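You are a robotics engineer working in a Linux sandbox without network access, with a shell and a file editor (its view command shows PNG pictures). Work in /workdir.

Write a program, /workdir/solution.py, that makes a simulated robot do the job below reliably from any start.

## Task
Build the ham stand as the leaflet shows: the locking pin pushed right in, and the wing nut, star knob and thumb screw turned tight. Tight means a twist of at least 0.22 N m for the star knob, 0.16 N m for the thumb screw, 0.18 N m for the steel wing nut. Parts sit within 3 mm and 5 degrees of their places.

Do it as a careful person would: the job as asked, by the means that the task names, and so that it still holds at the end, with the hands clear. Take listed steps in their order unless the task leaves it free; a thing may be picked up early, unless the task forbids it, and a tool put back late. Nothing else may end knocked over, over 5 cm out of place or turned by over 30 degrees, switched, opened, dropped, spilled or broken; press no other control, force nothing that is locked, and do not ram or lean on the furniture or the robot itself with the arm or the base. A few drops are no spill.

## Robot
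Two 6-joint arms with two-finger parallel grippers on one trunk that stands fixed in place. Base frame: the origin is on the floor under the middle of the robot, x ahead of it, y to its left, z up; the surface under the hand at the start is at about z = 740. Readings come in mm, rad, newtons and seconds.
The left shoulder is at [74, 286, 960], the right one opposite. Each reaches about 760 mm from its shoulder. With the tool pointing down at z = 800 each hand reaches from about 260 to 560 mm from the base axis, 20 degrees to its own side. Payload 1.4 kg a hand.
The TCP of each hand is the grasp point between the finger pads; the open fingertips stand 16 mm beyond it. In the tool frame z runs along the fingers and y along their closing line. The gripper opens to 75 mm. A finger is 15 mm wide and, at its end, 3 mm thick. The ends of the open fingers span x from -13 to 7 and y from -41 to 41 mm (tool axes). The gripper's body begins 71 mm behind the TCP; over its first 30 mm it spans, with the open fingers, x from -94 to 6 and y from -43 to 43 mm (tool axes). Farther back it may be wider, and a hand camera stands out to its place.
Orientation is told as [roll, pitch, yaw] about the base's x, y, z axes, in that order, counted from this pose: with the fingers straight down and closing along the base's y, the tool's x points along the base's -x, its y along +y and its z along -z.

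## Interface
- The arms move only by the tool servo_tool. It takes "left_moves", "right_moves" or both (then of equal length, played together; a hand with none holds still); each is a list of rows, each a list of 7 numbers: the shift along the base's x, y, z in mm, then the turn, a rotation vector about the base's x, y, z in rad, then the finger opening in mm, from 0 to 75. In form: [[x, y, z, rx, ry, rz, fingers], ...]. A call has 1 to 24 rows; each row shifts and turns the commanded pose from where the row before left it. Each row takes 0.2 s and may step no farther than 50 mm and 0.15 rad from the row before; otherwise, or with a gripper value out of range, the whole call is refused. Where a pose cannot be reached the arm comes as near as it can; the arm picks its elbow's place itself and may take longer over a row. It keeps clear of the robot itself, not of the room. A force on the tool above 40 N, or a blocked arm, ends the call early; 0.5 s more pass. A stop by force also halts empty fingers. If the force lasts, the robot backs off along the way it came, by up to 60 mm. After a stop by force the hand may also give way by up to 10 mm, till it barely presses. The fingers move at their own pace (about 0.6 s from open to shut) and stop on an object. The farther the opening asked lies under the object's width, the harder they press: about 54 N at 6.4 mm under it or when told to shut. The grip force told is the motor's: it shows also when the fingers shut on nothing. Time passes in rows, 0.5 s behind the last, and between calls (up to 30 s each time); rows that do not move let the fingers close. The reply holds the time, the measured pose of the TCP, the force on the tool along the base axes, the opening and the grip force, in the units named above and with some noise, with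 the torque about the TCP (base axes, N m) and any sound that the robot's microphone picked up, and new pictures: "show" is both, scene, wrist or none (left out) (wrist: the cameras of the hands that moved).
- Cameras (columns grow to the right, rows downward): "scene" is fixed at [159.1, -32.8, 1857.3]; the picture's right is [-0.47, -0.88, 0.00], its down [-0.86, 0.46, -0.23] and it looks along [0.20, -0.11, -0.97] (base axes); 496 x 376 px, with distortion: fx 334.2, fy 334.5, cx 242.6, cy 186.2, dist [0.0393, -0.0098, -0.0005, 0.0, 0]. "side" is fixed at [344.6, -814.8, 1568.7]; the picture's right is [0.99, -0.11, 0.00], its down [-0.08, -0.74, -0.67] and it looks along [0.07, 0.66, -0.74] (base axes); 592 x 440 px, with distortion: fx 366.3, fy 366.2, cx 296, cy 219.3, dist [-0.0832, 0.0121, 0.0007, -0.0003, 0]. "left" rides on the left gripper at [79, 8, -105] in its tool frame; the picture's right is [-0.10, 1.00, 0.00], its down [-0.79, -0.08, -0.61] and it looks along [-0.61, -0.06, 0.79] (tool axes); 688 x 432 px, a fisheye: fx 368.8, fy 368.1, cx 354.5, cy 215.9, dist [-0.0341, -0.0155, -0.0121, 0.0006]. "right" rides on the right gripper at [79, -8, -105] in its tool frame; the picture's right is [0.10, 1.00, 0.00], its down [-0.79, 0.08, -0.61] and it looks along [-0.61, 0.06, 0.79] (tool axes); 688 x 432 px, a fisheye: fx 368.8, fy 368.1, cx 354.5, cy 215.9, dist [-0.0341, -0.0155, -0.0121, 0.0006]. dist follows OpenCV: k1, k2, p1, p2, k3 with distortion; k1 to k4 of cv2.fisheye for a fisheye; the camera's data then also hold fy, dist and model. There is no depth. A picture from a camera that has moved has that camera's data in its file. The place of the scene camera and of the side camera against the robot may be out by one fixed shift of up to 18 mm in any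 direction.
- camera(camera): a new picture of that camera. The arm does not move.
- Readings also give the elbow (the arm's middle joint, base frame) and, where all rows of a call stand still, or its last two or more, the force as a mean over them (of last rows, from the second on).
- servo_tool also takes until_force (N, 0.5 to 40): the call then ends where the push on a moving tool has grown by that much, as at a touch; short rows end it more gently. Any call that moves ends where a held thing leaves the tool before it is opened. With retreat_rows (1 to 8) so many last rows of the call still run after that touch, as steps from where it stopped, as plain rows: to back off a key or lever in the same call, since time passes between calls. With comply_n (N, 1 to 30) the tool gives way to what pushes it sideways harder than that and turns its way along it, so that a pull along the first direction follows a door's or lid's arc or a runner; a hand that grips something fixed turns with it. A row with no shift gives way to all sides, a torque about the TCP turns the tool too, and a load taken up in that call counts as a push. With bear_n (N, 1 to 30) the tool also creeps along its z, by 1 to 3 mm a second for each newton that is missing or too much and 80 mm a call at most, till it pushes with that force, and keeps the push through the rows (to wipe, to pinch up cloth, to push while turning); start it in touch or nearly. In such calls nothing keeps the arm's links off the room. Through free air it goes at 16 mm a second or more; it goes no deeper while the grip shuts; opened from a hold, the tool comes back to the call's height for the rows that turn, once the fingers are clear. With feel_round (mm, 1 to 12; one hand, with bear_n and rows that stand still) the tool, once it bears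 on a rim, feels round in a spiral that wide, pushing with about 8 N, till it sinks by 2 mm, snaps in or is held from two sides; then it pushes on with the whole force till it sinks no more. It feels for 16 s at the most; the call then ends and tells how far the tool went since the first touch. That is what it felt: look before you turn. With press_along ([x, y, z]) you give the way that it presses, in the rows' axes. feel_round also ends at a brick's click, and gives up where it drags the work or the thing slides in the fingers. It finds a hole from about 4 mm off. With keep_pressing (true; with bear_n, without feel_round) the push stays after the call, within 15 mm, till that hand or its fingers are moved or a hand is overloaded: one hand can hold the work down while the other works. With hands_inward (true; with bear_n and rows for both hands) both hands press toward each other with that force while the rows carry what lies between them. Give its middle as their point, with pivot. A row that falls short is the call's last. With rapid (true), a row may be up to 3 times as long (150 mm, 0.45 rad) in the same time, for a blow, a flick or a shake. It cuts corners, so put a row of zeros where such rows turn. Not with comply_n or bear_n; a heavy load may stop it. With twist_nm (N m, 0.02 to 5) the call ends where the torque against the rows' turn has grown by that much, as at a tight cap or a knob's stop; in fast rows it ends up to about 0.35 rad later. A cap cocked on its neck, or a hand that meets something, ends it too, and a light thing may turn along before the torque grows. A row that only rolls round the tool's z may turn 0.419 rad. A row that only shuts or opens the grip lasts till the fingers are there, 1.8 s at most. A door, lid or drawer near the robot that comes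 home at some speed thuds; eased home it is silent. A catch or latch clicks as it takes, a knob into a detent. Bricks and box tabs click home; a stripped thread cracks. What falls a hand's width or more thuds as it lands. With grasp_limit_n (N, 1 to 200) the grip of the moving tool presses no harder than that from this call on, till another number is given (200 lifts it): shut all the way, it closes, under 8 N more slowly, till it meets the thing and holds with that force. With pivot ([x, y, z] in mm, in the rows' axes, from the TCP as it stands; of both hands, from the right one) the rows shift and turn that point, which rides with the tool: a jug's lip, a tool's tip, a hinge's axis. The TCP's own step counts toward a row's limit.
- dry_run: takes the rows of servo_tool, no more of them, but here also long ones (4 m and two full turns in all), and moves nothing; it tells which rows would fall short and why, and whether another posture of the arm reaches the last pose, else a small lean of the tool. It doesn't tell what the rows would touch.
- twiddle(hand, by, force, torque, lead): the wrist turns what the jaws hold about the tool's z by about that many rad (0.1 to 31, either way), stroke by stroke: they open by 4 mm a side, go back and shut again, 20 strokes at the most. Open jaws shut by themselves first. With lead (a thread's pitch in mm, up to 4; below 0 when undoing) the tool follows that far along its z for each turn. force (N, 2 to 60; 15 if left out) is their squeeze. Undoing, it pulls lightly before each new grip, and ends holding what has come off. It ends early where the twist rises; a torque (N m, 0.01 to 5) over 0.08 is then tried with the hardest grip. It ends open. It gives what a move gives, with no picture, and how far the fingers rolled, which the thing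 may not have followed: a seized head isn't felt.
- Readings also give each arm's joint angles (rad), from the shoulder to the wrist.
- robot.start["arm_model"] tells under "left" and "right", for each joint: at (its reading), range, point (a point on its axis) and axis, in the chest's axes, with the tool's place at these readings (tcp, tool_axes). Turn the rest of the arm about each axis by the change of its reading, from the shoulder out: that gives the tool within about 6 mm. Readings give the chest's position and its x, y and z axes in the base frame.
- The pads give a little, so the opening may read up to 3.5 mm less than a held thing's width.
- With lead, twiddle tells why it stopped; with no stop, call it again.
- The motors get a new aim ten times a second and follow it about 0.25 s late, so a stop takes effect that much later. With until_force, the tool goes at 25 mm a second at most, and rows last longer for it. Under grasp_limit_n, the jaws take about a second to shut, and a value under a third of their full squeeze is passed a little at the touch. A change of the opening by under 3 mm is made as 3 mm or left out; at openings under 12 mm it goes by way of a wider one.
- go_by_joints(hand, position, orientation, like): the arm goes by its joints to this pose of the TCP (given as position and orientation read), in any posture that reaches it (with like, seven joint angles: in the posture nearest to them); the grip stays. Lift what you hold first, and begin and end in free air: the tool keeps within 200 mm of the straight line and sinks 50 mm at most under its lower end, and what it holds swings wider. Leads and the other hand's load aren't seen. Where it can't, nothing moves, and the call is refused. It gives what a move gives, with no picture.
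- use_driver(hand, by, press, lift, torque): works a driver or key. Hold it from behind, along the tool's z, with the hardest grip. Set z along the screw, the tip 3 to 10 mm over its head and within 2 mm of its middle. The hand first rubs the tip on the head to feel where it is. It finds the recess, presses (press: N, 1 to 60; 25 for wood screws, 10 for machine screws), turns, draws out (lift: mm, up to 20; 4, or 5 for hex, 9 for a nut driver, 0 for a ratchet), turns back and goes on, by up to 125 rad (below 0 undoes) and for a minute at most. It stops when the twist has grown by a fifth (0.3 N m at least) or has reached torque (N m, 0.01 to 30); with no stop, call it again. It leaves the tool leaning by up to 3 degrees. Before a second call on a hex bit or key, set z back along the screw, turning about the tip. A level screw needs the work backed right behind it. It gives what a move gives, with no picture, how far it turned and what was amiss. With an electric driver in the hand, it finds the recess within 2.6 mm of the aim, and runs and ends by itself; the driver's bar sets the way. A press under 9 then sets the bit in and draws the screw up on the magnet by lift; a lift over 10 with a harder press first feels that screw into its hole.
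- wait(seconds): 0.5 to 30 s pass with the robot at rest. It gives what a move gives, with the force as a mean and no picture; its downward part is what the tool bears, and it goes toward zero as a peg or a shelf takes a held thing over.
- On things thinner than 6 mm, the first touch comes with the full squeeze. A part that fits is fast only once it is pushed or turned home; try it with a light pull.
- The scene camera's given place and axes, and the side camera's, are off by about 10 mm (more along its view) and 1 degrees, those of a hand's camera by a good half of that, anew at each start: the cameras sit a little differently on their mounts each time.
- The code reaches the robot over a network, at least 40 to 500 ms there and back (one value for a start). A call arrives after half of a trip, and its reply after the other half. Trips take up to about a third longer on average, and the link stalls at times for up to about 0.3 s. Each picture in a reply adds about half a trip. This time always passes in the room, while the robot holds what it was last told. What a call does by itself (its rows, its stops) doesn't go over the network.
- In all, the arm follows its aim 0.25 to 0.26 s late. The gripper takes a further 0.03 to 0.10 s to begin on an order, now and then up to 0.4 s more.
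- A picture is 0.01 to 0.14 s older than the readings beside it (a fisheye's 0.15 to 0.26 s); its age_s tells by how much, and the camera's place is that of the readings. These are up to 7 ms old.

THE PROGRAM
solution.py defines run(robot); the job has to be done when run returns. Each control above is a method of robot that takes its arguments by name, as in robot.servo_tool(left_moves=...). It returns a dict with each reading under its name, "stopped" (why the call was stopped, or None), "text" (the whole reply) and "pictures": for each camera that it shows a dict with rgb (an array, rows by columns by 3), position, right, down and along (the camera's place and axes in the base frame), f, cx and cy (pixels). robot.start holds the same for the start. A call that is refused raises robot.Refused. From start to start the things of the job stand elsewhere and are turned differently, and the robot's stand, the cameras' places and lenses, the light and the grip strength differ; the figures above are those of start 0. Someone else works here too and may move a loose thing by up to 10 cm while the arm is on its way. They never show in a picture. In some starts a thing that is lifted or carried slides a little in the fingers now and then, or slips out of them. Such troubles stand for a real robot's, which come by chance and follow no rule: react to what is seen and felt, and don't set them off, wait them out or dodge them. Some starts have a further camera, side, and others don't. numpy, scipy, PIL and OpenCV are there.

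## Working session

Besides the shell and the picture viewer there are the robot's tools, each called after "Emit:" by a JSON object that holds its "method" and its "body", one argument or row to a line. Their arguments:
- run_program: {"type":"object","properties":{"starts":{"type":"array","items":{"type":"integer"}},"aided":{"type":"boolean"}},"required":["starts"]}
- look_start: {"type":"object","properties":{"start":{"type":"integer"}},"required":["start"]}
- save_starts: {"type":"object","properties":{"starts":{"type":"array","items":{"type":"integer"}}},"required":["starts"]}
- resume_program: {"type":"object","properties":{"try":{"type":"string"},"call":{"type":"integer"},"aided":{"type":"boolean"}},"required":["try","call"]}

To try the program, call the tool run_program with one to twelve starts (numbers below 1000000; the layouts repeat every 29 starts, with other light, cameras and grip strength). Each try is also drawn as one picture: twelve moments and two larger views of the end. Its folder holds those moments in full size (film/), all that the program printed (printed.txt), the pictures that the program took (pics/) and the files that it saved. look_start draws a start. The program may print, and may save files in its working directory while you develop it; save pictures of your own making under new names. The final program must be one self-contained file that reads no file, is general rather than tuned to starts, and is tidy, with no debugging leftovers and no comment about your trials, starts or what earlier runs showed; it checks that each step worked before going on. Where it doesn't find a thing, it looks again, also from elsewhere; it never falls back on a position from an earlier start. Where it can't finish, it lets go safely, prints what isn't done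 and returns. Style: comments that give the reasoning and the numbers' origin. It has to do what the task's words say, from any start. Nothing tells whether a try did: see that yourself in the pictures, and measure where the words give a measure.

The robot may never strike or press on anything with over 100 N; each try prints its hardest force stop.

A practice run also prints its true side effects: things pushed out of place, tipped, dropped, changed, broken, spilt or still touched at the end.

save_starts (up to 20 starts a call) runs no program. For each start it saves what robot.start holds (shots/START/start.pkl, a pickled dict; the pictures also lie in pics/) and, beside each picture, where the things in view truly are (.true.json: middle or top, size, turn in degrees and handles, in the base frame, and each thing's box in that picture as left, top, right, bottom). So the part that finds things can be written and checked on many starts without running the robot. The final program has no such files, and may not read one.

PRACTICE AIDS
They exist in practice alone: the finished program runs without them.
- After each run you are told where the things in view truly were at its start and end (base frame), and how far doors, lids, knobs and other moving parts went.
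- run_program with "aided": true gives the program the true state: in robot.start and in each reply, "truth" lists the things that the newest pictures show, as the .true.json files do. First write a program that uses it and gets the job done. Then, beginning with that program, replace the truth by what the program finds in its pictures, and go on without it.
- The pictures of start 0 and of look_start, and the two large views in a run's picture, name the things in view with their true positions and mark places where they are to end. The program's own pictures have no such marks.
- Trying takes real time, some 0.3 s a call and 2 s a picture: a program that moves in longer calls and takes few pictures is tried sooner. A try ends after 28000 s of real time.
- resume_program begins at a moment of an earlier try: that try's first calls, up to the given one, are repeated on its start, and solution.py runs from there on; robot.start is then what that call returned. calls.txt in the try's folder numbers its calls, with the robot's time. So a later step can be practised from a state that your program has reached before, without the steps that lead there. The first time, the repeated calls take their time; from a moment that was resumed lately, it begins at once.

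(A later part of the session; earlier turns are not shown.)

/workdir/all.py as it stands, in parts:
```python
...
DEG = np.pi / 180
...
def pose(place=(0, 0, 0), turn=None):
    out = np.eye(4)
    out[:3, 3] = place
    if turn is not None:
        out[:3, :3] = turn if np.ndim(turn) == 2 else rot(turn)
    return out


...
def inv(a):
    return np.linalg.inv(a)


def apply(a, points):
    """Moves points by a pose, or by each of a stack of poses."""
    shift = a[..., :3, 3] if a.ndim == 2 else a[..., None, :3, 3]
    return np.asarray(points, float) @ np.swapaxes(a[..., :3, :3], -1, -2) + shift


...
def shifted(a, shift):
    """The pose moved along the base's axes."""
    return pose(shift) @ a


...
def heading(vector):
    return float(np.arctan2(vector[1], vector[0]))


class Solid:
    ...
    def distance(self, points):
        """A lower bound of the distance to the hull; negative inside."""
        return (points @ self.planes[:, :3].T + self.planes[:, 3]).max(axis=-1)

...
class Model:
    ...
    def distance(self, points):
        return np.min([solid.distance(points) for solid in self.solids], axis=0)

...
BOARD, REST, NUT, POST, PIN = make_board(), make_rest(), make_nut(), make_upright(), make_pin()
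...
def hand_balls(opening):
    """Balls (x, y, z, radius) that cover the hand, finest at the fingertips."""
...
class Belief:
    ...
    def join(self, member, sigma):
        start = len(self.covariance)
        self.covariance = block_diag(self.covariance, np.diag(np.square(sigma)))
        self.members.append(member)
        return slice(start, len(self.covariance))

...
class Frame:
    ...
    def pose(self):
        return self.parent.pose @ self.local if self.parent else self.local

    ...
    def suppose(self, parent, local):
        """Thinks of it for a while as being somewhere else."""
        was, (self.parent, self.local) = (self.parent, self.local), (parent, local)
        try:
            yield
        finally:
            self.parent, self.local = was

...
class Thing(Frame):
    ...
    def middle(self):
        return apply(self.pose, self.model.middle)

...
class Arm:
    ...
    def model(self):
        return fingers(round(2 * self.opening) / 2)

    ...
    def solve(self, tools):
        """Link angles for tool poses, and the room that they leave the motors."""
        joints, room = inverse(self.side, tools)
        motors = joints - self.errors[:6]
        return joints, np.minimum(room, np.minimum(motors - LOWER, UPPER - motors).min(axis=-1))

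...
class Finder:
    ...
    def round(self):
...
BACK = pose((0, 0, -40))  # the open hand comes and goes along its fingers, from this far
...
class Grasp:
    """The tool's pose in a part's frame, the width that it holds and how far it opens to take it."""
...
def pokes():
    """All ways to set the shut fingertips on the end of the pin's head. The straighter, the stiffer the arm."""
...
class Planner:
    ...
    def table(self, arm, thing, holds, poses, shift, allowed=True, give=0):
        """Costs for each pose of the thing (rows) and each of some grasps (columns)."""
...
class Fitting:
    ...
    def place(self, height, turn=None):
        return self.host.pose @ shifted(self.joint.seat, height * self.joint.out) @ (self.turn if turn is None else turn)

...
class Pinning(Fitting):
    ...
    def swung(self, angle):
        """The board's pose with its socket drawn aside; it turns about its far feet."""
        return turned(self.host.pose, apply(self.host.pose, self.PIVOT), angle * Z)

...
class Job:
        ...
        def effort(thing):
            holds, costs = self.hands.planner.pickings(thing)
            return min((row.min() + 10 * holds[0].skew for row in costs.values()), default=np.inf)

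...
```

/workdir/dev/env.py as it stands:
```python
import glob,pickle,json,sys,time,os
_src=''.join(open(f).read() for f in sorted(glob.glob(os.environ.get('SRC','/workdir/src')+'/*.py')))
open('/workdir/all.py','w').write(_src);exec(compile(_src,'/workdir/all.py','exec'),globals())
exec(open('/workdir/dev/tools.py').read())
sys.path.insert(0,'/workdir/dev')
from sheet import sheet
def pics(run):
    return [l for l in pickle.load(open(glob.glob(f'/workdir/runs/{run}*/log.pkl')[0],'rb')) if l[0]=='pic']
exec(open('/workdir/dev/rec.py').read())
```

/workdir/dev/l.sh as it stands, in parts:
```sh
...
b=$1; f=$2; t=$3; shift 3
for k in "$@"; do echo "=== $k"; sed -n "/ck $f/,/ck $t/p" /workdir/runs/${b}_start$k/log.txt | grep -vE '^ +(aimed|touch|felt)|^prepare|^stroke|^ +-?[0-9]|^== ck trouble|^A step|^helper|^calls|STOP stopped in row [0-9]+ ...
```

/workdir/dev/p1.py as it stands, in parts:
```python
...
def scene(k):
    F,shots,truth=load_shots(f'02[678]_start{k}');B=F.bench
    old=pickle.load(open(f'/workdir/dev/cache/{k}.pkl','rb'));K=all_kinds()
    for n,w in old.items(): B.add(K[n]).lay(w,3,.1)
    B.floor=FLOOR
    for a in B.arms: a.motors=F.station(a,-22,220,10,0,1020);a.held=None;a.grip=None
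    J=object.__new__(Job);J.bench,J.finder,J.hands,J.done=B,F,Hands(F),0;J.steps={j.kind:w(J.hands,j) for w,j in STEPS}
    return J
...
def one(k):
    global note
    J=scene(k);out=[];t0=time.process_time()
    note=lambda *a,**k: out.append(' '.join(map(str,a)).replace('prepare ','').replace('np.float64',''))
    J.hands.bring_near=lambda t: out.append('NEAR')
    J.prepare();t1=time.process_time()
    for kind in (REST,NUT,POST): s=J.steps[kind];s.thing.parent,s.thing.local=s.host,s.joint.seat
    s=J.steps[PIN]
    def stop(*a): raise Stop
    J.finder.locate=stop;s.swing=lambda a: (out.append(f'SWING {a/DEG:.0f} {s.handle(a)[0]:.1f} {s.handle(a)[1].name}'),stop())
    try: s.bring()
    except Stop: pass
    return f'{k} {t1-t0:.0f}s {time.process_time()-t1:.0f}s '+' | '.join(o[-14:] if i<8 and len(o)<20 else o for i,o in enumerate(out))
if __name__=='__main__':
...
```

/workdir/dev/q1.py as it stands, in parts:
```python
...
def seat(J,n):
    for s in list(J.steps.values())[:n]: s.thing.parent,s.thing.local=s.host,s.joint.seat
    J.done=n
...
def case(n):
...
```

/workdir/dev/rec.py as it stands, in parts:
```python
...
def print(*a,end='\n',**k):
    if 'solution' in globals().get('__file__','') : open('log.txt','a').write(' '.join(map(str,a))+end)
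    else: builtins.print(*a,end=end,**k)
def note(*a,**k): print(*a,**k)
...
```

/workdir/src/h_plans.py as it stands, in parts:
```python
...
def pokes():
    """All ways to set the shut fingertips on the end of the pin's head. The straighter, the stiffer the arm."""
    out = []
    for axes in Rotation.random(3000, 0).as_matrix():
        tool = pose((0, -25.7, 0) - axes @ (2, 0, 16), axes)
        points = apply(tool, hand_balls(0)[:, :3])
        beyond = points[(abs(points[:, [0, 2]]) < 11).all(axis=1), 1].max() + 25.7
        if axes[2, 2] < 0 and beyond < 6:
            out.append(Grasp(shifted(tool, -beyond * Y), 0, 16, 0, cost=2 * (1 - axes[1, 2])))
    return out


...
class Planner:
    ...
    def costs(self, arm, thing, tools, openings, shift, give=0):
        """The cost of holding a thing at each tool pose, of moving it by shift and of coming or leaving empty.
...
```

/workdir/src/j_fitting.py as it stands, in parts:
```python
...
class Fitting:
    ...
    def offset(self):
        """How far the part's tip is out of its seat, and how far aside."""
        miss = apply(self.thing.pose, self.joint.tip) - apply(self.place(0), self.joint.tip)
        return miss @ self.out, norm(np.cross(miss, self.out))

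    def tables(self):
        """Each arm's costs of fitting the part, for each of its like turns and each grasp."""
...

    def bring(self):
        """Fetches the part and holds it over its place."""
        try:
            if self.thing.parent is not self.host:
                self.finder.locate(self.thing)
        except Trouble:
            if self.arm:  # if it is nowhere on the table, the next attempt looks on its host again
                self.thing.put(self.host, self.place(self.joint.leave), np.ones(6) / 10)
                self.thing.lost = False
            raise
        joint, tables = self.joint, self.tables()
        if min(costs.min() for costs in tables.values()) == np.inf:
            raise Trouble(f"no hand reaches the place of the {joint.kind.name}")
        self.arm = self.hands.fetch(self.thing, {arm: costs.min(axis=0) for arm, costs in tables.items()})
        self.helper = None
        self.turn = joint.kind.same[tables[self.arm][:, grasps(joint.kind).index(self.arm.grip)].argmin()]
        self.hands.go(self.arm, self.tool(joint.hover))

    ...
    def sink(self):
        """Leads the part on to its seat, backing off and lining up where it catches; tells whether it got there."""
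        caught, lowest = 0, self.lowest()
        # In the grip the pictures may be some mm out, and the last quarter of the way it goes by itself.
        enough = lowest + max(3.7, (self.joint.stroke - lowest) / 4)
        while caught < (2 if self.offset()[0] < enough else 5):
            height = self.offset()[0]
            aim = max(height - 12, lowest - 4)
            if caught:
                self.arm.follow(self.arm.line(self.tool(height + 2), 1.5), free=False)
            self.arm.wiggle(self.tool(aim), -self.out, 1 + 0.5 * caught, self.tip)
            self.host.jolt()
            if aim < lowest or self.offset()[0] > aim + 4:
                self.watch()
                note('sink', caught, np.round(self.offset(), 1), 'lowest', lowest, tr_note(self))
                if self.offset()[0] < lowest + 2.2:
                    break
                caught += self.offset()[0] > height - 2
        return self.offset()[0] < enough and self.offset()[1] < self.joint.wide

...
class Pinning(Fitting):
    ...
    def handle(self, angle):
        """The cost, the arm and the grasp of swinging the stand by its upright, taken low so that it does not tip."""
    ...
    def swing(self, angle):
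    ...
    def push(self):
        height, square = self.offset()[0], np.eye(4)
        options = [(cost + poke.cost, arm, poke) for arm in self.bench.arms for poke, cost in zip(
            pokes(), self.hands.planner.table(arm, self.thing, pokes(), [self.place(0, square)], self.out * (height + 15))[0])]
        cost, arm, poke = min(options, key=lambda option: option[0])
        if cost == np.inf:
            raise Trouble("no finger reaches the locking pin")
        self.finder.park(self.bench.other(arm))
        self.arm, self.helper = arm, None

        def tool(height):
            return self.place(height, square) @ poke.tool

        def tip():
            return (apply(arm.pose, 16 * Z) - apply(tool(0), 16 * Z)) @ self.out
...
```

```bash
cd /workdir; cat dev/fake.py; ls runs | tail -30; ls dev
```

```text
# the whole plan on a perfect kinematic robot with perfect sight:  fake.py [short] starts
import env
from env import *
from p1 import scene
from multiprocessing import Pool
class Fake:
    class Refused(Exception): pass
    def __init__(s,J):
        s.J=J;s.P={a.name:forward(a.side,a.motors)[0] for a in J.bench.arms};s.op={'left':75,'right':75};s.log=[];s.truth={};s.t0=time.time();s.base=0
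    def save(s,*a): pass
    def reply(s):
        r={'stopped':None,'clock':0};s.log.append(0)
        for a in s.J.bench.arms:
            h=a.name;P=s.P[h];q=inverse(a.side,P)[0];q=q-a.sag(q);P=forward(a.side,q)[0]
            r[h+'_position']=P[:3,3];r[h+'_orientation']=Rotation.from_matrix(P[:3,:3]@TOOL_DOWN).as_euler('xyz');r[h+'_joint angles']=np.insert(q,2,0)
            w=s.J.hands.planner.tried[-1][2].width if getattr(a,'closing',0) else 0
            if s.op[h]==0 and a.opening>1 and s.clasping==h: w=s.width;s.w[h]=w
            r[h+'_opening']=s.op[h] if s.op[h] else s.w[h]
            if s.op[h]: s.w[h]=0
            r[h+'_ft_force']=np.zeros(3);r[h+'_torque']=np.zeros(3)
        return r
    clasping=None;w={'left':0,'right':0}
    def servo_tool(s,**k):
        for h in s.P:
            for row in k.get(h+'_moves',[]):
                assert norm(row[:3])<50 and norm(row[3:6])<.15 and 0<=row[6]<=75,row
                s.P[h]=pose(s.P[h][:3,3]+row[:3],rot(row[3:6])@s.P[h][:3,:3]);s.op[h]=row[6]
        return s.reply()
    def go_by_joints(s,hand,position,orientation,like):
        s.P[hand]=pose(position,Rotation.from_euler('xyz',orientation).as_matrix()@TOOL_DOWN);return s.reply()
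    def wait(s,seconds): return s.reply()
def one(k):
    J=scene(k);B=J.bench;R=Fake(J);R.w=dict(R.w);out=[];t0=time.process_time()
    env.note=lambda *a,**kw: out.append(' '.join(map(str,a)).replace('np.float64',''))
    env.print=env.note;env.mark=lambda s,t: None
    env.troubled=lambda e: out.append('TROUBLE '+' < '.join(f'{t.name}' for t in traceback.extract_tb(e.__traceback__)[::-1]))
    Friction.IDLE=Friction.IDLE*0;Friction.PER_LOAD=Friction.PER_LOAD*0;Job.TRIES=3
    for a in B.arms: a.robot=R;a.friction=Friction(a.side);a.command=a.motors;a.look=lambda:None;a.order=a.opening=75
    B.observe=lambda *a,**k: True;B.scan=lambda *a,**k: True
    J.finder.locate=lambda t: None
    J.finder.close_looks=lambda *a,**k: []
    oc=J.hands.close_on
    def close_on(arm,thing,grasp,*a,**kw):
        R.width=grasp.width;old=arm.clasp
        def clasp(o,**k): R.clasping=arm.name;old(o,**k);R.clasping=None
        arm.clasp=clasp
        try: oc(arm,thing,grasp,*a,**kw)
        finally: del arm.clasp
    J.hands.close_on=close_on
    for s in J.steps.values():
        s.inspect=lambda:True
        if isinstance(s,Screwing):
            s.LENGTH=2*np.pi*(1 if 'short' in sys.argv else 6);s.twist=lambda s=s:max(s.turned-s.LENGTH,0)
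    if 'fall' in sys.argv:
        rng=np.random.default_rng(k)
        for kind in (REST,PIN,ARM,KNOB,RING,SCREW):
            t=B.things[kind];f=kind.falls[k%len(kind.falls)];f=shifted(f,-apply(f,kind.model.middle)*(1,1,0));m=t.middle*(1,1,0)
            for n in range(3000):
                w=yawed(rng.uniform(0,7),m+rng.normal(0,10+n/20,3)*(1,1,0))@f;sk=apply(w,kind.skin)
                if B.top.distance(sk).max()<-20 and all(o.model.distance(apply(inv(o.pose),sk)).min()>15 for o in B.things.values() if o is not t): break
            t.lay(w,3,.1)
    try: J.persist(J.prepare);J.build();out.append('DONE');J.leave()
    except Exception as e: out.append('GAVE UP '+traceback.format_exc()[-600:])
    open(f'/tmp/fake{k}.txt','w').write('\n'.join(out))
    keep=[o for o in out if o.startswith(('leg','TROUBLE','A step','GAVE','DONE','swing opt','  push'))]
    return f'== {k} {time.process_time()-t0:.0f}s calls {len(R.log)} strokes {sum(o.startswith("stroke") for o in out)}\n  '+'; '.join(o.replace('leg ','').replace(' skew 0.0','') for o in keep)
if __name__=='__main__':
  with Pool(2,maxtasksperchild=1) as p:
    for s in p.imap(one,[int(a) for a in sys.argv[1:] if a.isdigit()] or range(29)): builtins.print(s,flush=True)
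070_start118
070_start119
070_start120
070_start121
070_start122
070_start131
071_start119
071_start122
071_start123
071_start124
071_start125
071_start126
071_start127
071_start128
071_start129
071_start130
071_start132
071_start133
072_start200
072_start201
072_start202
072_start203
072_start204
072_start205
072_start206
072_start207
072_start208
072_start209
072_start210
072_start211
b1.py
b2.py
base0.py
build.sh
c1.pkl
c1.py
c2.py
cache
cache_old
cal008.pkl
cal009.pkl
cfg.py
ck.py
ed.py
env.py
f1.py
f2.py
f3.py
f4.py
f5.py
f6.py
f7.py
f8.py
fake.py
final.py
fr.py
full.py
g1.py
g2.py
g3.py
h1.py
k0.py
k1.py
k2.py
k3.py
k4.py
k5.py
l.sh
looks
m1.py
m10.py
m11.py
m12.py
m13.py
m14.py
m15.py
m16.py
m2.py
m3.py
m4.py
m5.py
m6.py
m7.py
m8.py
m9.py
mount008.pkl
notes.py
nut.py
p1.py
p2.py
p3.py
p4.py
p5.py
p6.py
p7.py
p8.py
p9.py
pfit.py
plot.py
pm.py
q1.py
q2.py
q3.py
q4.py
r1.py
r2.py
r3.py
r4.py
r5.py
r6.py
rec.py
s1.py
s2.py
s2.txt
s2b.txt
s3.py
sheet.py
show.py
t1.py
t10.py
t11.py
t12.py
t13.py
t2.py
t3.py
t4.py
t5.py
t6.py
t7.py
t8.py
t9.py
tools.py
top.py
w1.py
w10.py
w11.py
w12.py
w13.py
w14.py
w15.py
w16.py
w2.py
w3.py
w4.py
w4a.txt
w4b.txt
w5.py
w6.py
w7.py
w8.py
w9.py
x1.py
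x2.py
y1.py
y2.py
y3.py
y4.py
y5.py
y6.py
y7.py
y8.py
y9.py
z1.py
z2.py
z3.py
```

```bash
cd /workdir/dev; export OMP_NUM_THREADS=1; cat > q5.py <<'E'
# poke feasibility over layouts and swing angles
from q1 import *
from multiprocessing import Pool
def mk(n,up=0):
    out=[]
    for axes in Rotation.random(n,0).as_matrix():
        tool = pose((0, -25.7, 0) - axes @ (2, 0, 16), axes)
        points = apply(tool, hand_balls(0)[:, :3])
        beyond = points[(abs(points[:, [0, 2]]) < 11).all(axis=1), 1].max() + 25.7
        if axes[2, 2] < up and beyond < 6:
            out.append(Grasp(shifted(tool, -beyond * Y), 0, 16, 0, cost=2 * (1 - axes[1, 2])))
    return out
A,Bg=pokes(),mk(20000)
def cnt(J,P,h,give=0):
    s=J.steps[PIN];t=s.thing;w=np.array([p.cost for p in P])
    r=[J.hands.planner.table(a,t,P,[s.place(0,np.eye(4))],s.out*h,give=give)[0]+w for a in J.bench.arms]
    return int(sum((x<np.inf).sum() for x in r)),round(float(min(x.min() for x in r)),1)
def one(k):
    J=scene(k) if k<100 else case(k)[0]
    seat(J,4);s=J.steps[PIN];out=[]
    for ang in (0,8,-8,14,-14,20,-20,27,-27):
        with s.host.suppose(None,s.swung(ang*DEG)):
            c=cnt(J,A,49)
            if ang==0:
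                out.append((c,cnt(J,Bg,49),cnt(J,Bg,20)))
                if c[0]>8: break
            else: out.append((ang,c,cnt(J,Bg,49)))
    return k,round(heading(s.host.pose[:3,0])/DEG),out
if __name__=='__main__':
  with Pool(2) as p:
    for r in p.imap(one,[210]+list(range(29))): print(*r,flush=True)
E
time python q5.py; cat ../runs/072_start210/printed.txt | head -20
```

```text
210 97 [((0, inf), (4, 3.0), (14, 2.5)), (8, (5, 2.0), (50, 2.0)), (-8, (0, inf), (0, inf)), (14, (19, 1.8), (149, 1.6)), (-14, (0, inf), (0, inf)), (20, (43, 1.3), (319, 1.2)), (-20, (0, inf), (0, inf)), (27, (74, 0.9), (546, 0.9)), (-27, (0, inf), (0, inf))]
0 -85 [((184, 0.7), (1237, 0.7), (1310, 0.7))]
1 -82 [((255, 0.4), (1692, 0.4), (1734, 0.4))]
2 -94 [((41, 1.5), (258, 1.4), (548, 1.0))]
3 -90 [((84, 1.4), (593, 1.1), (853, 0.9))]
4 -87 [((224, 0.5), (1534, 0.5), (1626, 0.5))]
5 -91 [((223, 0.6), (1538, 0.5), (1692, 0.5))]
6 -88 [((75, 1.3), (503, 1.3), (831, 0.9))]
7 97 [((0, inf), (4, 2.9), (16, 2.4)), (8, (6, 2.0), (51, 2.0)), (-8, (0, inf), (0, inf)), (14, (20, 1.8), (157, 1.6)), (-14, (0, inf), (0, inf)), (20, (45, 1.3), (338, 1.2)), (-20, (0, inf), (0, inf)), (27, (75, 0.9), (560, 0.9)), (-27, (0, inf), (0, inf))]
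8 -92 [((21, 1.9), (116, 1.9), (297, 1.4))]
9 -89 [((40, 1.5), (267, 1.4), (594, 1.1))]
10 -94 [((215, 0.6), (1415, 0.5), (1473, 0.4))]
11 -90 [((281, 0.4), (1888, 0.4), (1941, 0.4))]
12 -85 [((209, 0.6), (1460, 0.6), (1627, 0.5))]
13 -99 [((185, 0.7), (1289, 0.7), (1607, 0.5))]
14 -92 [((217, 0.5), (1452, 0.5), (1521, 0.4))]
15 88 [((0, inf), (0, inf), (0, inf)), (8, (0, inf), (0, inf)), (-8, (0, inf), (0, inf)), (14, (0, inf), (0, inf)), (-14, (0, inf), (0, inf)), (20, (1, 2.9), (8, 2.3)), (-20, (0, inf), (0, inf)), (27, (7, 1.9), (70, 1.8)), (-27, (0, inf), (0, inf))]
16 -88 [((172, 0.9), (1152, 0.8), (1517, 0.7))]
17 -93 [((262, 0.5), (1733, 0.5), (1820, 0.4))]
18 -91 [((150, 0.8), (997, 0.7), (1189, 0.7))]
19 -95 [((0, inf), (10, 2.5), (93, 1.8)), (8, (32, 1.7), (188, 1.7)), (-8, (0, inf), (0, inf)), (14, (64, 1.3), (414, 1.3)), (-14, (0, inf), (0, inf)), (20, (111, 0.9), (639, 0.9)), (-20, (0, inf), (0, inf)), (27, (161, 0.6), (1038, 0.6)), (-27, (0, inf), (0, inf))]
20 -100 [((150, 0.7), (1063, 0.7), (1532, 0.5))]
21 -89 [((186, 0.7), (1292, 0.7), (1467, 0.6))]
22 92 [((3, 2.5), (27, 2.2), (103, 2.0)), (8, (18, 1.8), (163, 1.8)), (-8, (0, inf), (1, 4.3)), (14, (47, 1.6), (329, 1.5)), (-14, (0, inf), (0, inf)), (20, (69, 1.4), (504, 1.4)), (-20, (0, inf), (0, inf)), (27, (96, 1.1), (717, 1.0)), (-27, (0, inf), (0, inf))]
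23 75 [((0, inf), (1, 4.6), (7, 2.8)), (8, (1, 3.1), (7, 2.7)), (-8, (0, inf), (0, inf)), (14, (6, 2.3), (68, 2.2)), (-14, (0, inf), (0, inf)), (20, (22, 1.9), (214, 1.9)), (-20, (0, inf), (0, inf)), (27, (42, 1.7), (344, 1.6)), (-27, (0, inf), (0, inf))]
24 -88 [((158, 0.7), (1050, 0.7), (1235, 0.7))]
25 -91 [((148, 0.7), (1055, 0.7), (1294, 0.6))]
26 -92 [((79, 1.5), (528, 1.2), (763, 0.9))]
27 -90 [((162, 0.7), (1114, 0.7), (1327, 0.6))]
28 -94 [((77, 1.2), (494, 1.1), (783, 0.9))]
A step has failed: the wing nut is not where it was.
A step has failed: no finger reaches the locking pin.
A step has failed: no finger reaches the locking pin.
A step has failed: no finger reaches the locking pin.
A step has failed: no finger reaches the locking pin.
A step has failed: no finger reaches the locking pin.
A step has failed: no finger reaches the locking pin.
A step has failed: no finger reaches the locking pin.
A step has failed: no finger reaches the locking pin.
A step has failed: no finger reaches the locking pin.
A step has failed: no finger reaches the locking pin.
Giving up: 10 attempts in a row have failed. Not in place: locking pin, wooden arm, star knob, hoof ring, thumb screw.
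real	3m5.103s
user	5m1.954s
sys	0m54.049s
```

```bash
cd /workdir; export OMP_NUM_THREADS=1; grep -n "^def shifted" -A8 src/a_geometry.py; grep -n "def distance" -B1 -A14 src/a_geometry.py | head -70; python - <<'E'
import sys; sys.path.insert(0,'/workdir/dev'); from ed import sub
f='src/j_fitting.py'
sub(f,'''    def bring(self):
        """Where no hand gets at the cross hole well, the stand is first turned a little."""
        options = []
        for angle in np.array([0, 8, -8, 14, -14, 20, -20, 27, -27, 34, -34, 42, -42]) * DEG:
            cost = bool(angle) * 1.5 + abs(angle) * 2.5
            if cost < min(options, default=(np.inf,))[0] - 1 and (not angle or self.handle(angle)[0] < np.inf):
                with self.host.suppose(None, self.swung(angle)):
                    options.append((cost + min(costs.min() for costs in self.tables().values()), abs(angle), angle))
        note('swing options', [(round(c, 1), round(a / DEG)) for c, _, a in options])
        if min(options)[2]:
            self.swing(min(options)[2])
        super().bring()
''','''    def present(self, effort):
        """Turns the stand a little where that lowers the effort of the work at the cross hole by more than it costs."""
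        options = []
        for angle in np.array([0, 8, -8, 14, -14, 20, -20, 27, -27, 34, -34, 42, -42]) * DEG:
            cost = bool(angle) * 1.5 + abs(angle) * 2.5
            if cost < min(options, default=(np.inf,))[0] - 1 and (not angle or self.handle(angle)[0] < np.inf):
                with self.host.suppose(None, self.swung(angle)):
                    options.append((cost + effort(), abs(angle), angle))
        note('swing options', [(round(c, 1), round(a / DEG)) for c, _, a in options])
        if min(options)[2]:
            self.swing(min(options)[2])

    def pushes(self, height):
        """All ways to push the pin home from a height as (cost, arm, poke), the cheapest first."""
        table, seat = self.hands.planner.table, self.place(0, np.eye(4))
        return sorted(((cost + poke.cost, arm, poke) for arm in self.bench.arms for poke, cost in zip(
            pokes(), table(arm, self.thing, pokes(), [seat], self.out * (height + 15))[0])), key=lambda option: option[0])

    def bring(self):
        # The swing comes out some degrees off, so it is to leave ten ways to push and not just one.
        self.present(lambda: min(costs.min() for costs in self.tables().values()) + min(self.pushes(self.joint.leave)[9][0], 7))
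        super().bring()
''')
sub(f,'''        height, square = self.offset()[0], np.eye(4)
        options = [(cost + poke.cost, arm, poke) for arm in self.bench.arms for poke, cost in zip(
            pokes(), self.hands.planner.table(arm, self.thing, pokes(), [self.place(0, square)], self.out * (height + 15))[0])]
        cost, arm, poke = min(options, key=lambda option: option[0])
        if cost == np.inf:
''','''        height = self.offset()[0]
        if self.pushes(height)[0][0] == np.inf:
            self.present(lambda: self.pushes(height)[9][0])
        cost, arm, poke = self.pushes(height)[0]
        if cost == np.inf:
''')
sub(f,"return self.place(height, square) @ poke.tool","return self.place(height, np.eye(4)) @ poke.tool")
sub('src/h_plans.py',"Rotation.random(3000, 0).as_matrix()","Rotation.random(12000, 0).as_matrix()")
E
cd dev; cat > q6.py <<'E'
from q1 import *
from multiprocessing import Pool
class Stop(Exception): pass
def one(k):
    J=scene(k);out=[];t0=time.process_time()
    env.note=lambda *a,**k: out.append(' '.join(map(str,a)).replace('np.float64',''))
    seat(J,3);s=J.steps[PIN];ang=[0]
    def stop(*a): raise Stop
    J.finder.locate=stop;s.swing=lambda a: (ang.append(a),out.append(f'SWING {a/DEG:.0f} {s.handle(a)[0]:.1f} {s.handle(a)[1].name}'),stop())
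    try: s.bring()
    except Stop: pass
    t1=time.process_time()
    with s.host.suppose(None,s.swung(ang[-1])):
        p=s.pushes(37);out.append(f'pokes {sum(c[0]<np.inf for c in p)} {p[0][0]:.1f} {p[0][1].name} fit {min(c.min() for c in s.tables().values()):.1f}')
    return f'{k} {t1-t0:.0f}s '+' | '.join(out)
if __name__=='__main__':
  with Pool(2) as p:
    for s in p.imap(one,[int(a) for a in sys.argv[1:]] or range(29)): print(s,flush=True)
E
time python q6.py 7 15 19 22 23 8 9 2 0 3 6 26 28
```

```text
88:def shifted(a, shift):
89-    """The pose moved along the base's axes."""
90-    return pose(shift) @ a
91-
92-
93-def turned(a, point, vector):
94-    """The pose turned about a point, both given in the base frame."""
95-    return pose(point, vector) @ pose(-np.asarray(point, float)) @ a
96-
159-
160:    def distance(self, points):
161-        """A lower bound of the distance to the hull; negative inside."""
162-        return (points @ self.planes[:, :3].T + self.planes[:, 3]).max(axis=-1)
163-
164-    def gap(self, points):
165-        """The same, but a point in a hole is outside."""
166-        return np.max([self.distance(points)] + [-hole.distance(points) for hole in self.holes], axis=0)
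167-
168-
169-class Model:
170-    """Solids in one frame, with points spread along their edges."""
171-
172-    def __init__(self, solids, step=2.0):
173-        self.solids = solids
174-        rows = []
--
216-
217:    def distance(self, points):
218-        return np.min([solid.distance(points) for solid in self.solids], axis=0)
219-
220-    def gap(self, points):
221-        return np.min([solid.gap(points) for solid in self.solids], axis=0)
222-
223-
224-class Group:
225-    """Models that move as one, each given with its pose."""
226-
227-    def __init__(self, parts):
228-        self.parts = parts
229-        self.points = np.vstack([apply(where, model.points) for model, where in parts])
230-        self.tangents = np.vstack([model.tangents @ where[:3, :3].T for model, where in parts])
231-        self.length = np.concatenate([model.length for model, _ in parts])
7 35s swing options [((16.4), 0), ((13.7), 8), ((19.6), -8), ((13.3), 14), ((inf), -14), ((13.2), 20)] | SWING 20 0.9 left | pokes 187 1.2 left fit 9.4
15 25s swing options [((inf), 0), ((inf), 8), ((19.4), 14), ((18.8), 20)] | SWING 20 0.8 right | pokes 4 2.5 left fit 9.4
19 13s swing options [((inf), 0), ((13.6), 8)] | SWING 8 0.8 left | pokes 108 1.7 right fit 9.9
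22 21s swing options [((12.9), 0), ((13.2), 8), ((18.9), -8), ((13.2), 14)] | pokes 12 2.3 left fit 9.4
23 33s swing options [((16.6), 0), ((18.4), 8), ((14.0), 14), ((13.8), 20), ((13.8), 27), ((9.3), 34)] | SWING 34 0.8 right | pokes 258 1.4 left fit 4.9
8 13s swing options [((12.1), 0), ((13.1), 8)] | pokes 62 1.9 left fit 9.9
9 61s swing options [((12.4), 0), ((8.2), 8), ((inf), -8), ((4.0), 14), ((inf), -14), ((4.9), 20), ((5.0), 27)] | SWING 14 0.8 left | pokes 738 0.7 left fit 1.0
2 33s swing options [((11.9), 0), ((8.9), 8), ((inf), -8), ((5.7), 14), ((inf), -14)] | SWING 14 0.8 left | pokes 617 0.9 left fit 2.6
0 10s swing options [((2.8), 0)] | pokes 734 0.8 right fit 1.9
3 42s swing options [((7.0), 0), ((5.0), 8), ((14.1), -8), ((4.8), 14), ((15.3), -14), ((inf), -20)] | SWING 14 0.9 left | pokes 813 0.6 left fit 1.9
6 46s swing options [((12.1), 0), ((4.4), 8), ((14.7), -8), ((3.5), 14), ((inf), -14), ((inf), -20)] | SWING 14 0.8 left | pokes 882 0.7 left fit 0.7
26 41s swing options [((7.1), 0), ((5.3), 8), ((14.3), -8), ((4.7), 14), ((15.4), -14), ((inf), -20)] | SWING 14 0.9 right | pokes 710 0.6 right fit 1.9
28 14s swing options [((12.3), 0), ((inf), -8)] | pokes 271 1.2 left fit 10.9
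real	4m21.220s
user	7m44.619s
sys	0m32.392s
```

```bash
cd /workdir; grep -H "swing options" runs/0[67]*_start*/log.txt 2>/dev/null | awk -F: '{print $1, $2}' | sed 's/np.float64//g; s#runs/##; s#/log.txt##' | grep -v "\[((\?[0-9.]*)\?, 0)\]" | tail -40; ls runs/071_start123
```

```text
066_start44 swing options [((inf), 0), ((inf), 8), ((inf), 14), ((11.9), 20)]
066_start51 swing options [((9.5), 0), ((11.3), 8), ((inf), -8), ((11.5), 14)]
068_start102 swing options [((inf), 0)]
068_start102 swing options [((inf), 0)]
068_start102 swing options [((inf), 0)]
068_start102 swing options [((inf), 0)]
070_start115 swing options [((10.8), 0), ((inf), -8)]
070_start118 swing options [((10.1), 0), ((8.1), 8), ((inf), -8), ((5.3), 14), ((inf), -14)]
070_start119 swing options [((6.0), 0), ((4.1), 8), ((12.3), -8), ((4.0), 14), ((13.2), -14), ((inf), -20)]
070_start122 swing options [((10.8), 0), ((4.8), 8), ((12.5), -8), ((2.8), 14)]
070_start131 swing options [((inf), 0), ((inf), 8), ((inf), 14), ((11.9), 20)]
071_start119 swing options [((5.7), 0), ((4.1), 8), ((12.3), -8), ((4.0), 14), ((13.9), -14), ((inf), -20)]
071_start122 swing options [((10.7), 0), ((6.9), 8), ((12.6), -8), ((2.8), 14)]
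071_start123 swing options [((9.4), 0), ((11.2), 8), ((12.5), -8), ((11.5), 14), ((inf), -14), ((11.8), 20)]
071_start124 swing options [((9.9), 0), ((11.6), 8)]
071_start125 swing options [((10.8), 0), ((7.3), 8), ((inf), -8), ((3.0), 14)]
071_start132 swing options [((3.0), 0), ((3.7), 8), ((inf), -8)]
calls.txt
ck_begin0.pkl
ck_begin1.pkl
ck_begin2.pkl
ck_begin3.pkl
ck_begin4.pkl
ck_begin5.pkl
ck_begin6.pkl
ck_begin7.pkl
ck_hover0.pkl
ck_hover1.pkl
ck_hover2.pkl
ck_hover3.pkl
ck_hover4.pkl
ck_hover5.pkl
ck_hover6.pkl
ck_hover7.pkl
ck_placed0.pkl
ck_placed1.pkl
ck_placed2.pkl
ck_placed3.pkl
ck_placed4.pkl
ck_placed5.pkl
ck_placed6.pkl
ck_placed7.pkl
ck_trouble0.pkl
film
film.png
log.txt
notes.pkl
pics
printed.txt
rec.pkl
solution.py
```

```bash
cd /workdir; for r in 066_start44 070_start131; do echo == $r; grep -n -A45 "swing options" runs/$r/log.txt | cut -c1-150 | sed 's/np.float64//g' | grep -E "swing|push|sink|inspect|leg|enter|TROUB|begin" | head -32; done; cd dev; export OMP_NUM_THREADS=1; cat > q7.py <<'E'
from q1 import *
J=scene(int(sys.argv[1]));seat(J,3);s=J.steps[PIN];B=J.bench
print({t.kind.name:(t.middle[:2].round().tolist()) for t in B.things.values()}, heading(s.host.pose[:3,0])/DEG)
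loose=[o for o in B.things.values() if o.parent is B.table and o is not s.host]
for a in (0,14,20,24,27,30,34,42):
    w=s.swung(a*DEG);sk=apply(w,BOARD.skin)
    print(a,s.handle(a*DEG)[0] if a else 0,round(5-B.top.distance(sk).max()),{o.kind.name:round(o.model.distance(apply(inv(o.pose),sk)).min()) for o in loose})
    with s.host.suppose(None,w):
        p=s.pushes(37);print('    pokes',sum(c[0]<np.inf for c in p),sum(c[0]<np.inf for c in s.pushes(5)),'fit',min(c.min() for c in s.tables().values()))
E
python q7.py 15
```

```text
== 066_start44
97:swing options [((inf), 0), ((inf), 8), ((inf), 14), ((11.9), 20)]
98-  swing 3.5 2.5 [ 6.9  3.7 -1.8] [-0.1  1.5  2.4  0.9 -0.4  0.2]
99-  swing 7.0 2.5 [ 6.   4.6 -0.8] [-0.1  1.4  3.1  1.1 -0.7  0.3]
100-  swing 10.3 2.5 [ 6.5  4.3 -3.3] [-0.3  1.8  3.3  1.1 -0.6  0.4]
101-  swing 13.6 2.5 [ 6.5  3.7 -3.2] [-0.5  2.2  3.8  1.1 -0.6  0.5]
102-  swing 17.0 2.5 [ 6.   3.2 -2.9] [-0.7  2.6  3.8  1.4 -0.6  0.3]
103-  swing 19.3 2.5 [ 5.7  3.7 -1.4] [-1.1  3.6  4.2  1.4 -0.6  0.4]
106-leg locking pin 1.3 left w 7.6 skew 0.0 direct
112-enter 0 11.3 1.5 locking pin in board [148.5 -67.2  43. ] yaw -2 tilt 5 foot [771.0, 795.0]
113-sink 0 [27.3  0.9] lowest 29.210526315789473 locking pin in board [149.3 -45.4  44. ] yaw -1 tilt 4 foot [771.0, 797.0]
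116-  push 32.9 15.1 [ 5.7 -0.1 -0.2]
117-  push 15.1 1.4 [5.1 0.5 0.5]
118-  push 1.4 1.2 [5.6 1.  0.5]
119-inspect locking pin 2 2 [2.6 1.5] locking pin in board [149.4 -19.1  44. ] yaw -1 tilt 12 foot [770.0, 798.0]
120-[767] TROUBLE the locking pin is not home attempt < attempt < persist
124-inspect locking pin 2 2 [2.5 1.4] locking pin in board [149.4 -19.1  44. ] yaw -1 tilt 12 foot [770.0, 798.0]
125-  swing -3.5 2.5 [-8.4  2.3  3. ] [-0.7  2.7 -0.7  0.3  0.4  0.3]
126-  swing -6.8 2.5 [-8.6  2.6  2.6] [-0.8  3.9 -1.   0.3  0.5  0.4]
127-  swing -10.3 2.5 [-9.6  2.   2.6] [-0.8  5.8 -0.6  0.7  0.5  1. ]
128-  swing -14.1 2.5 [-8.8  3.2  2. ] [-0.5  6.9 -0.7  0.9  0.5  1.3]
129-  swing -18.1 2.5 [-9.8  4.8  2.5] [ 0.   9.3 -1.4  1.   0.4  1.7]
130-  swing -19.2 2.5 [-10.    5.2   3.5] [ 0.2  9.1 -1.   1.   0.2  1.6]
134-[812] t=2041  == ck begin4 call 812
136-leg wooden arm 4.9 right w 40 skew 0.0 handover
== 070_start131
167:swing options [((inf), 0), ((inf), 8), ((inf), 14), ((11.9), 20)]
168-  swing 3.3 2.5 [ 8.2  4.2 -3.3] [-0.   1.4  4.   1.1 -0.5  0.7]
169-  swing 6.5 2.5 [ 6.7  3.9 -3.1] [-0.2  1.9  4.8  1.1 -0.5  0.9]
170-  swing 9.6 2.5 [ 7.   3.7 -3.1] [-0.4  2.7  6.3  1.3 -0.9  0.9]
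171-  swing 12.8 2.5 [ 6.3  3.2 -2.5] [-0.7  3.4  6.7  1.4 -0.9  0.9]
172-  swing 16.0 2.5 [ 6.8  3.7 -3.2] [-1.   3.8  7.6  1.5 -0.8  0.9]
173-  swing 19.2 2.5 [ 5.1  3.9 -2.9] [-1.4  4.5  8.2  1.6 -0.8  0.9]
176-leg locking pin 1.1 left w 7.6 skew 0.0 direct
182-enter 0 5.1 1.2 locking pin in board [150.2 -73.1  44. ] yaw 1 tilt 5 foot [772.0, 797.0]
183-sink 0 [47.5  1.1] lowest 29.210526315789473 locking pin in board [151.6 -65.2  44. ] yaw 1 tilt 5 foot [771.0, 797.0]
184-sink 0 [40.2  0.2] lowest 29.210526315789473 locking pin in board [150.5 -58.5  45. ] yaw 1 tilt 5 foot [772.0, 798.0]
185-sink 0 [31.9  0.4] lowest 29.210526315789473 locking pin in board [150.9 -50.3  45. ] yaw 1 tilt 5 foot [772.0, 798.0]
186-sink 0 [26.2  0.5] lowest 29.210526315789473 locking pin in board [150.4 -44.9  43. ] yaw 1 tilt 5 foot [771.0, 796.0]
188-  push 33.3 14.3 [ 6.2 -1.2 -0.2]
189-  push 14.3 -2.8 [ 5.3  0.8 -0.5]
190-inspect locking pin 2 2 [0.7 0.5] locking pin in board [149.4 -17.5  44. ] yaw 0 tilt 8 foot [770.0, 797.0]
191-  swing -3.3 2.5 [-8.8  0.9  3.8] [-1.2  5.  -0.   0.6 -0.   0.9]
192-  swing -6.4 2.5 [-9.3  1.7  2.7] [-1.   5.3  0.4  0.3 -0.1  0.6]
193-  swing -9.6 2.5 [-9.   2.   2.5] [-1.   7.2  0.4  0.6  0.   1. ]
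194-  swing -12.6 2.5 [-9.5  2.8  2.9] [-0.7  8.4  0.9  0.9 -0.   1.3]
195-  swing -15.9 2.5 [-9.9  4.   3.5] [-0.2 10.4  0.5  1.3  0.2  1.5]
196-  swing -18.5 2.5 [-10.2   4.3   3.8] [ 0.3 13.   0.1  1.5  0.3  1.6]
198-[1126] t=2465  == ck begin4 call 1126
200-leg wooden arm 5.9 right w 40 skew 0.0 handover
206-enter 0 -3.8 4.7 wooden arm in board [108.1  -6.1 203. ] yaw 1 tilt 1 foot [933.0, 954.0]
210-enter 1 8.7 2.9 wooden arm in board [111.    0.9 191. ] yaw 0 tilt 1 foot [920.0, 941.0]
211-sink 0 [4.4 5.5] lowest 0.0 wooden arm in board [109.1  -4.1 183. ] yaw 3 tilt 2 foot [912.0, 935.0]
212-sink 0 [3.3 4.8] lowest 0.0 wooden arm in board [110.1  -3.1 184. ] yaw 3 tilt 1 foot [914.0, 935.0]
{'board': [590.0, -65.0], 'leaflet': [793.0, -43.0], 'holder': [539.0, 300.0], 'wooden arm': [560.0, -342.0], 'upright': [595.0, 85.0], 'locking pin': [389.0, -188.0], 'hoof ring': [538.0, 295.0], 'spiked rest': [587.0, -180.0], 'star knob': [379.0, -281.0], 'wing nut': [588.0, -133.0], 'thumb screw': [383.0, -45.0]} 88.29315728958653
0 0 219 {'leaflet': 16, 'holder': 65, 'wooden arm': 35, 'locking pin': 73, 'hoof ring': 143, 'star knob': 70, 'thumb screw': 82}
    pokes 0 0 fit inf
14 0.788387739364941 146 {'leaflet': 31, 'holder': 59, 'wooden arm': 48, 'locking pin': 55, 'hoof ring': 138, 'star knob': 63, 'thumb screw': 40}
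    pokes 0 2 fit 10.324196505787548
20 0.7937605487457111 110 {'leaflet': 32, 'holder': 64, 'wooden arm': 42, 'locking pin': 44, 'hoof ring': 143, 'star knob': 60, 'thumb screw': 15}
    pokes 4 16 fit 9.410555068885792
24 inf 87 {'leaflet': 32, 'holder': 70, 'wooden arm': 37, 'locking pin': 36, 'hoof ring': 148, 'star knob': 57, 'thumb screw': 0}
    pokes 13 38 fit 9.390791855645185
27 inf 70 {'leaflet': 33, 'holder': 75, 'wooden arm': 33, 'locking pin': 29, 'hoof ring': 154, 'star knob': 55, 'thumb screw': 0}
    pokes 26 77 fit 9.387279492899957
30 inf 54 {'leaflet': 33, 'holder': 82, 'wooden arm': 29, 'locking pin': 23, 'hoof ring': 160, 'star knob': 54, 'thumb screw': 0}
    pokes 62 121 fit 9.38420793918085
34 inf 33 {'leaflet': 35, 'holder': 92, 'wooden arm': 24, 'locking pin': 13, 'hoof ring': 170, 'star knob': 51, 'thumb screw': -1}
    pokes 119 187 fit 9.397941144993567
42 inf -3 {'leaflet': 38, 'holder': 117, 'wooden arm': 15, 'locking pin': -5, 'hoof ring': 196, 'star knob': 45, 'thumb screw': 9}
    pokes 278 355 fit 7.232065314001391
```

```bash
cd /workdir/dev; export OMP_NUM_THREADS=1; cat > q7.py <<'E'
from q1 import *
J=scene(int(sys.argv[1]));seat(J,4);s=J.steps[PIN];B=J.bench;t=s.thing
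def mk(n):
    out=[]
    for axes in Rotation.random(n,0).as_matrix():
        tool = pose((0, -25.7, 0) - axes @ (2, 0, 16), axes)
        points = apply(tool, hand_balls(0)[:, :3])
        beyond = points[(abs(points[:, [0, 2]]) < 11).all(axis=1), 1].max() + 25.7
        if axes[2, 2] < 0 and beyond < 14:
            out.append(Grasp(shifted(tool, -beyond * Y), 0, 16, 0, cost=beyond))
    return out
P=mk(12000);be=np.array([p.cost for p in P]);print(len(P),(be<6).sum())
for a in (14,17,20):
    with s.host.suppose(None,s.swung(a*DEG)):
        seatp=s.place(0,np.eye(4));tools=np.array([seatp@p.tool for p in P])
        for arm in B.arms:
            room=arm.solve(np.array([tools,tools@BACK,shifted(tools,s.out*52),shifted(tools,s.out*42)]))[1]>.04
            print(a,arm.name,'reach',room.sum(1),room[:3].all(0).sum(),end=' | ')
            for h,g in ((52,0),(42,0),(42,2)):
                ok=J.hands.planner.table(arm,t,P,[seatp],s.out*h,give=g)[0]<np.inf
                print(h,g,[int((ok&(be<b)).sum()) for b in (6,8,10,14)],end=' ')
            print()
            if a==20 and ok.any(): print(np.round([[*P[i].tool[:3,2],be[i]] for i in np.flatnonzero(ok)[:12]],2).tolist())
E
python q7.py 15
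```

```text
4103 2495
14 left reach [537 527 363 402] 350 | 52 0 [0, 1, 14, 24] 42 0 [2, 6, 22, 32] 42 2 [2, 8, 27, 41] 
14 right reach [111 148  11  18] 11 | 52 0 [0, 0, 0, 0] 42 0 [0, 0, 0, 0] 42 2 [0, 0, 0, 0] 
17 left reach [622 591 466 485] 438 | 52 0 [2, 12, 29, 40] 42 0 [4, 16, 36, 47] 42 2 [4, 19, 40, 55] 
17 right reach [138 173  17  35] 17 | 52 0 [0, 0, 0, 0] 42 0 [0, 0, 0, 0] 42 2 [0, 0, 0, 2] 
20 left reach [682 653 528 559] 489 | 52 0 [4, 18, 37, 51] 42 0 [6, 22, 45, 61] 42 2 [7, 26, 50, 72] 
[[-0.52, -0.06, -0.85, 5.77], [-0.66, -0.31, -0.69, 9.81], [-0.64, -0.07, -0.77, 7.84], [-0.77, -0.24, -0.6, 9.89], [-0.72, -0.47, -0.52, 11.44], [-0.51, -0.25, -0.83, 8.6], [-0.68, -0.32, -0.65, 9.74], [-0.79, -0.36, -0.51, 11.23], [-0.66, -0.44, -0.61, 11.66], [-0.67, -0.15, -0.72, 8.22], [-0.67, -0.42, -0.61, 10.36], [-0.42, -0.22, -0.88, 7.73]]
20 right reach [176 209  35  48] 35 | 52 0 [0, 0, 0, 0] 42 0 [0, 0, 0, 1] 42 2 [0, 0, 0, 3] 
[[0.82, -0.52, -0.25, 11.56], [0.78, -0.53, -0.33, 12.17], [0.81, -0.49, -0.31, 13.66]]
```

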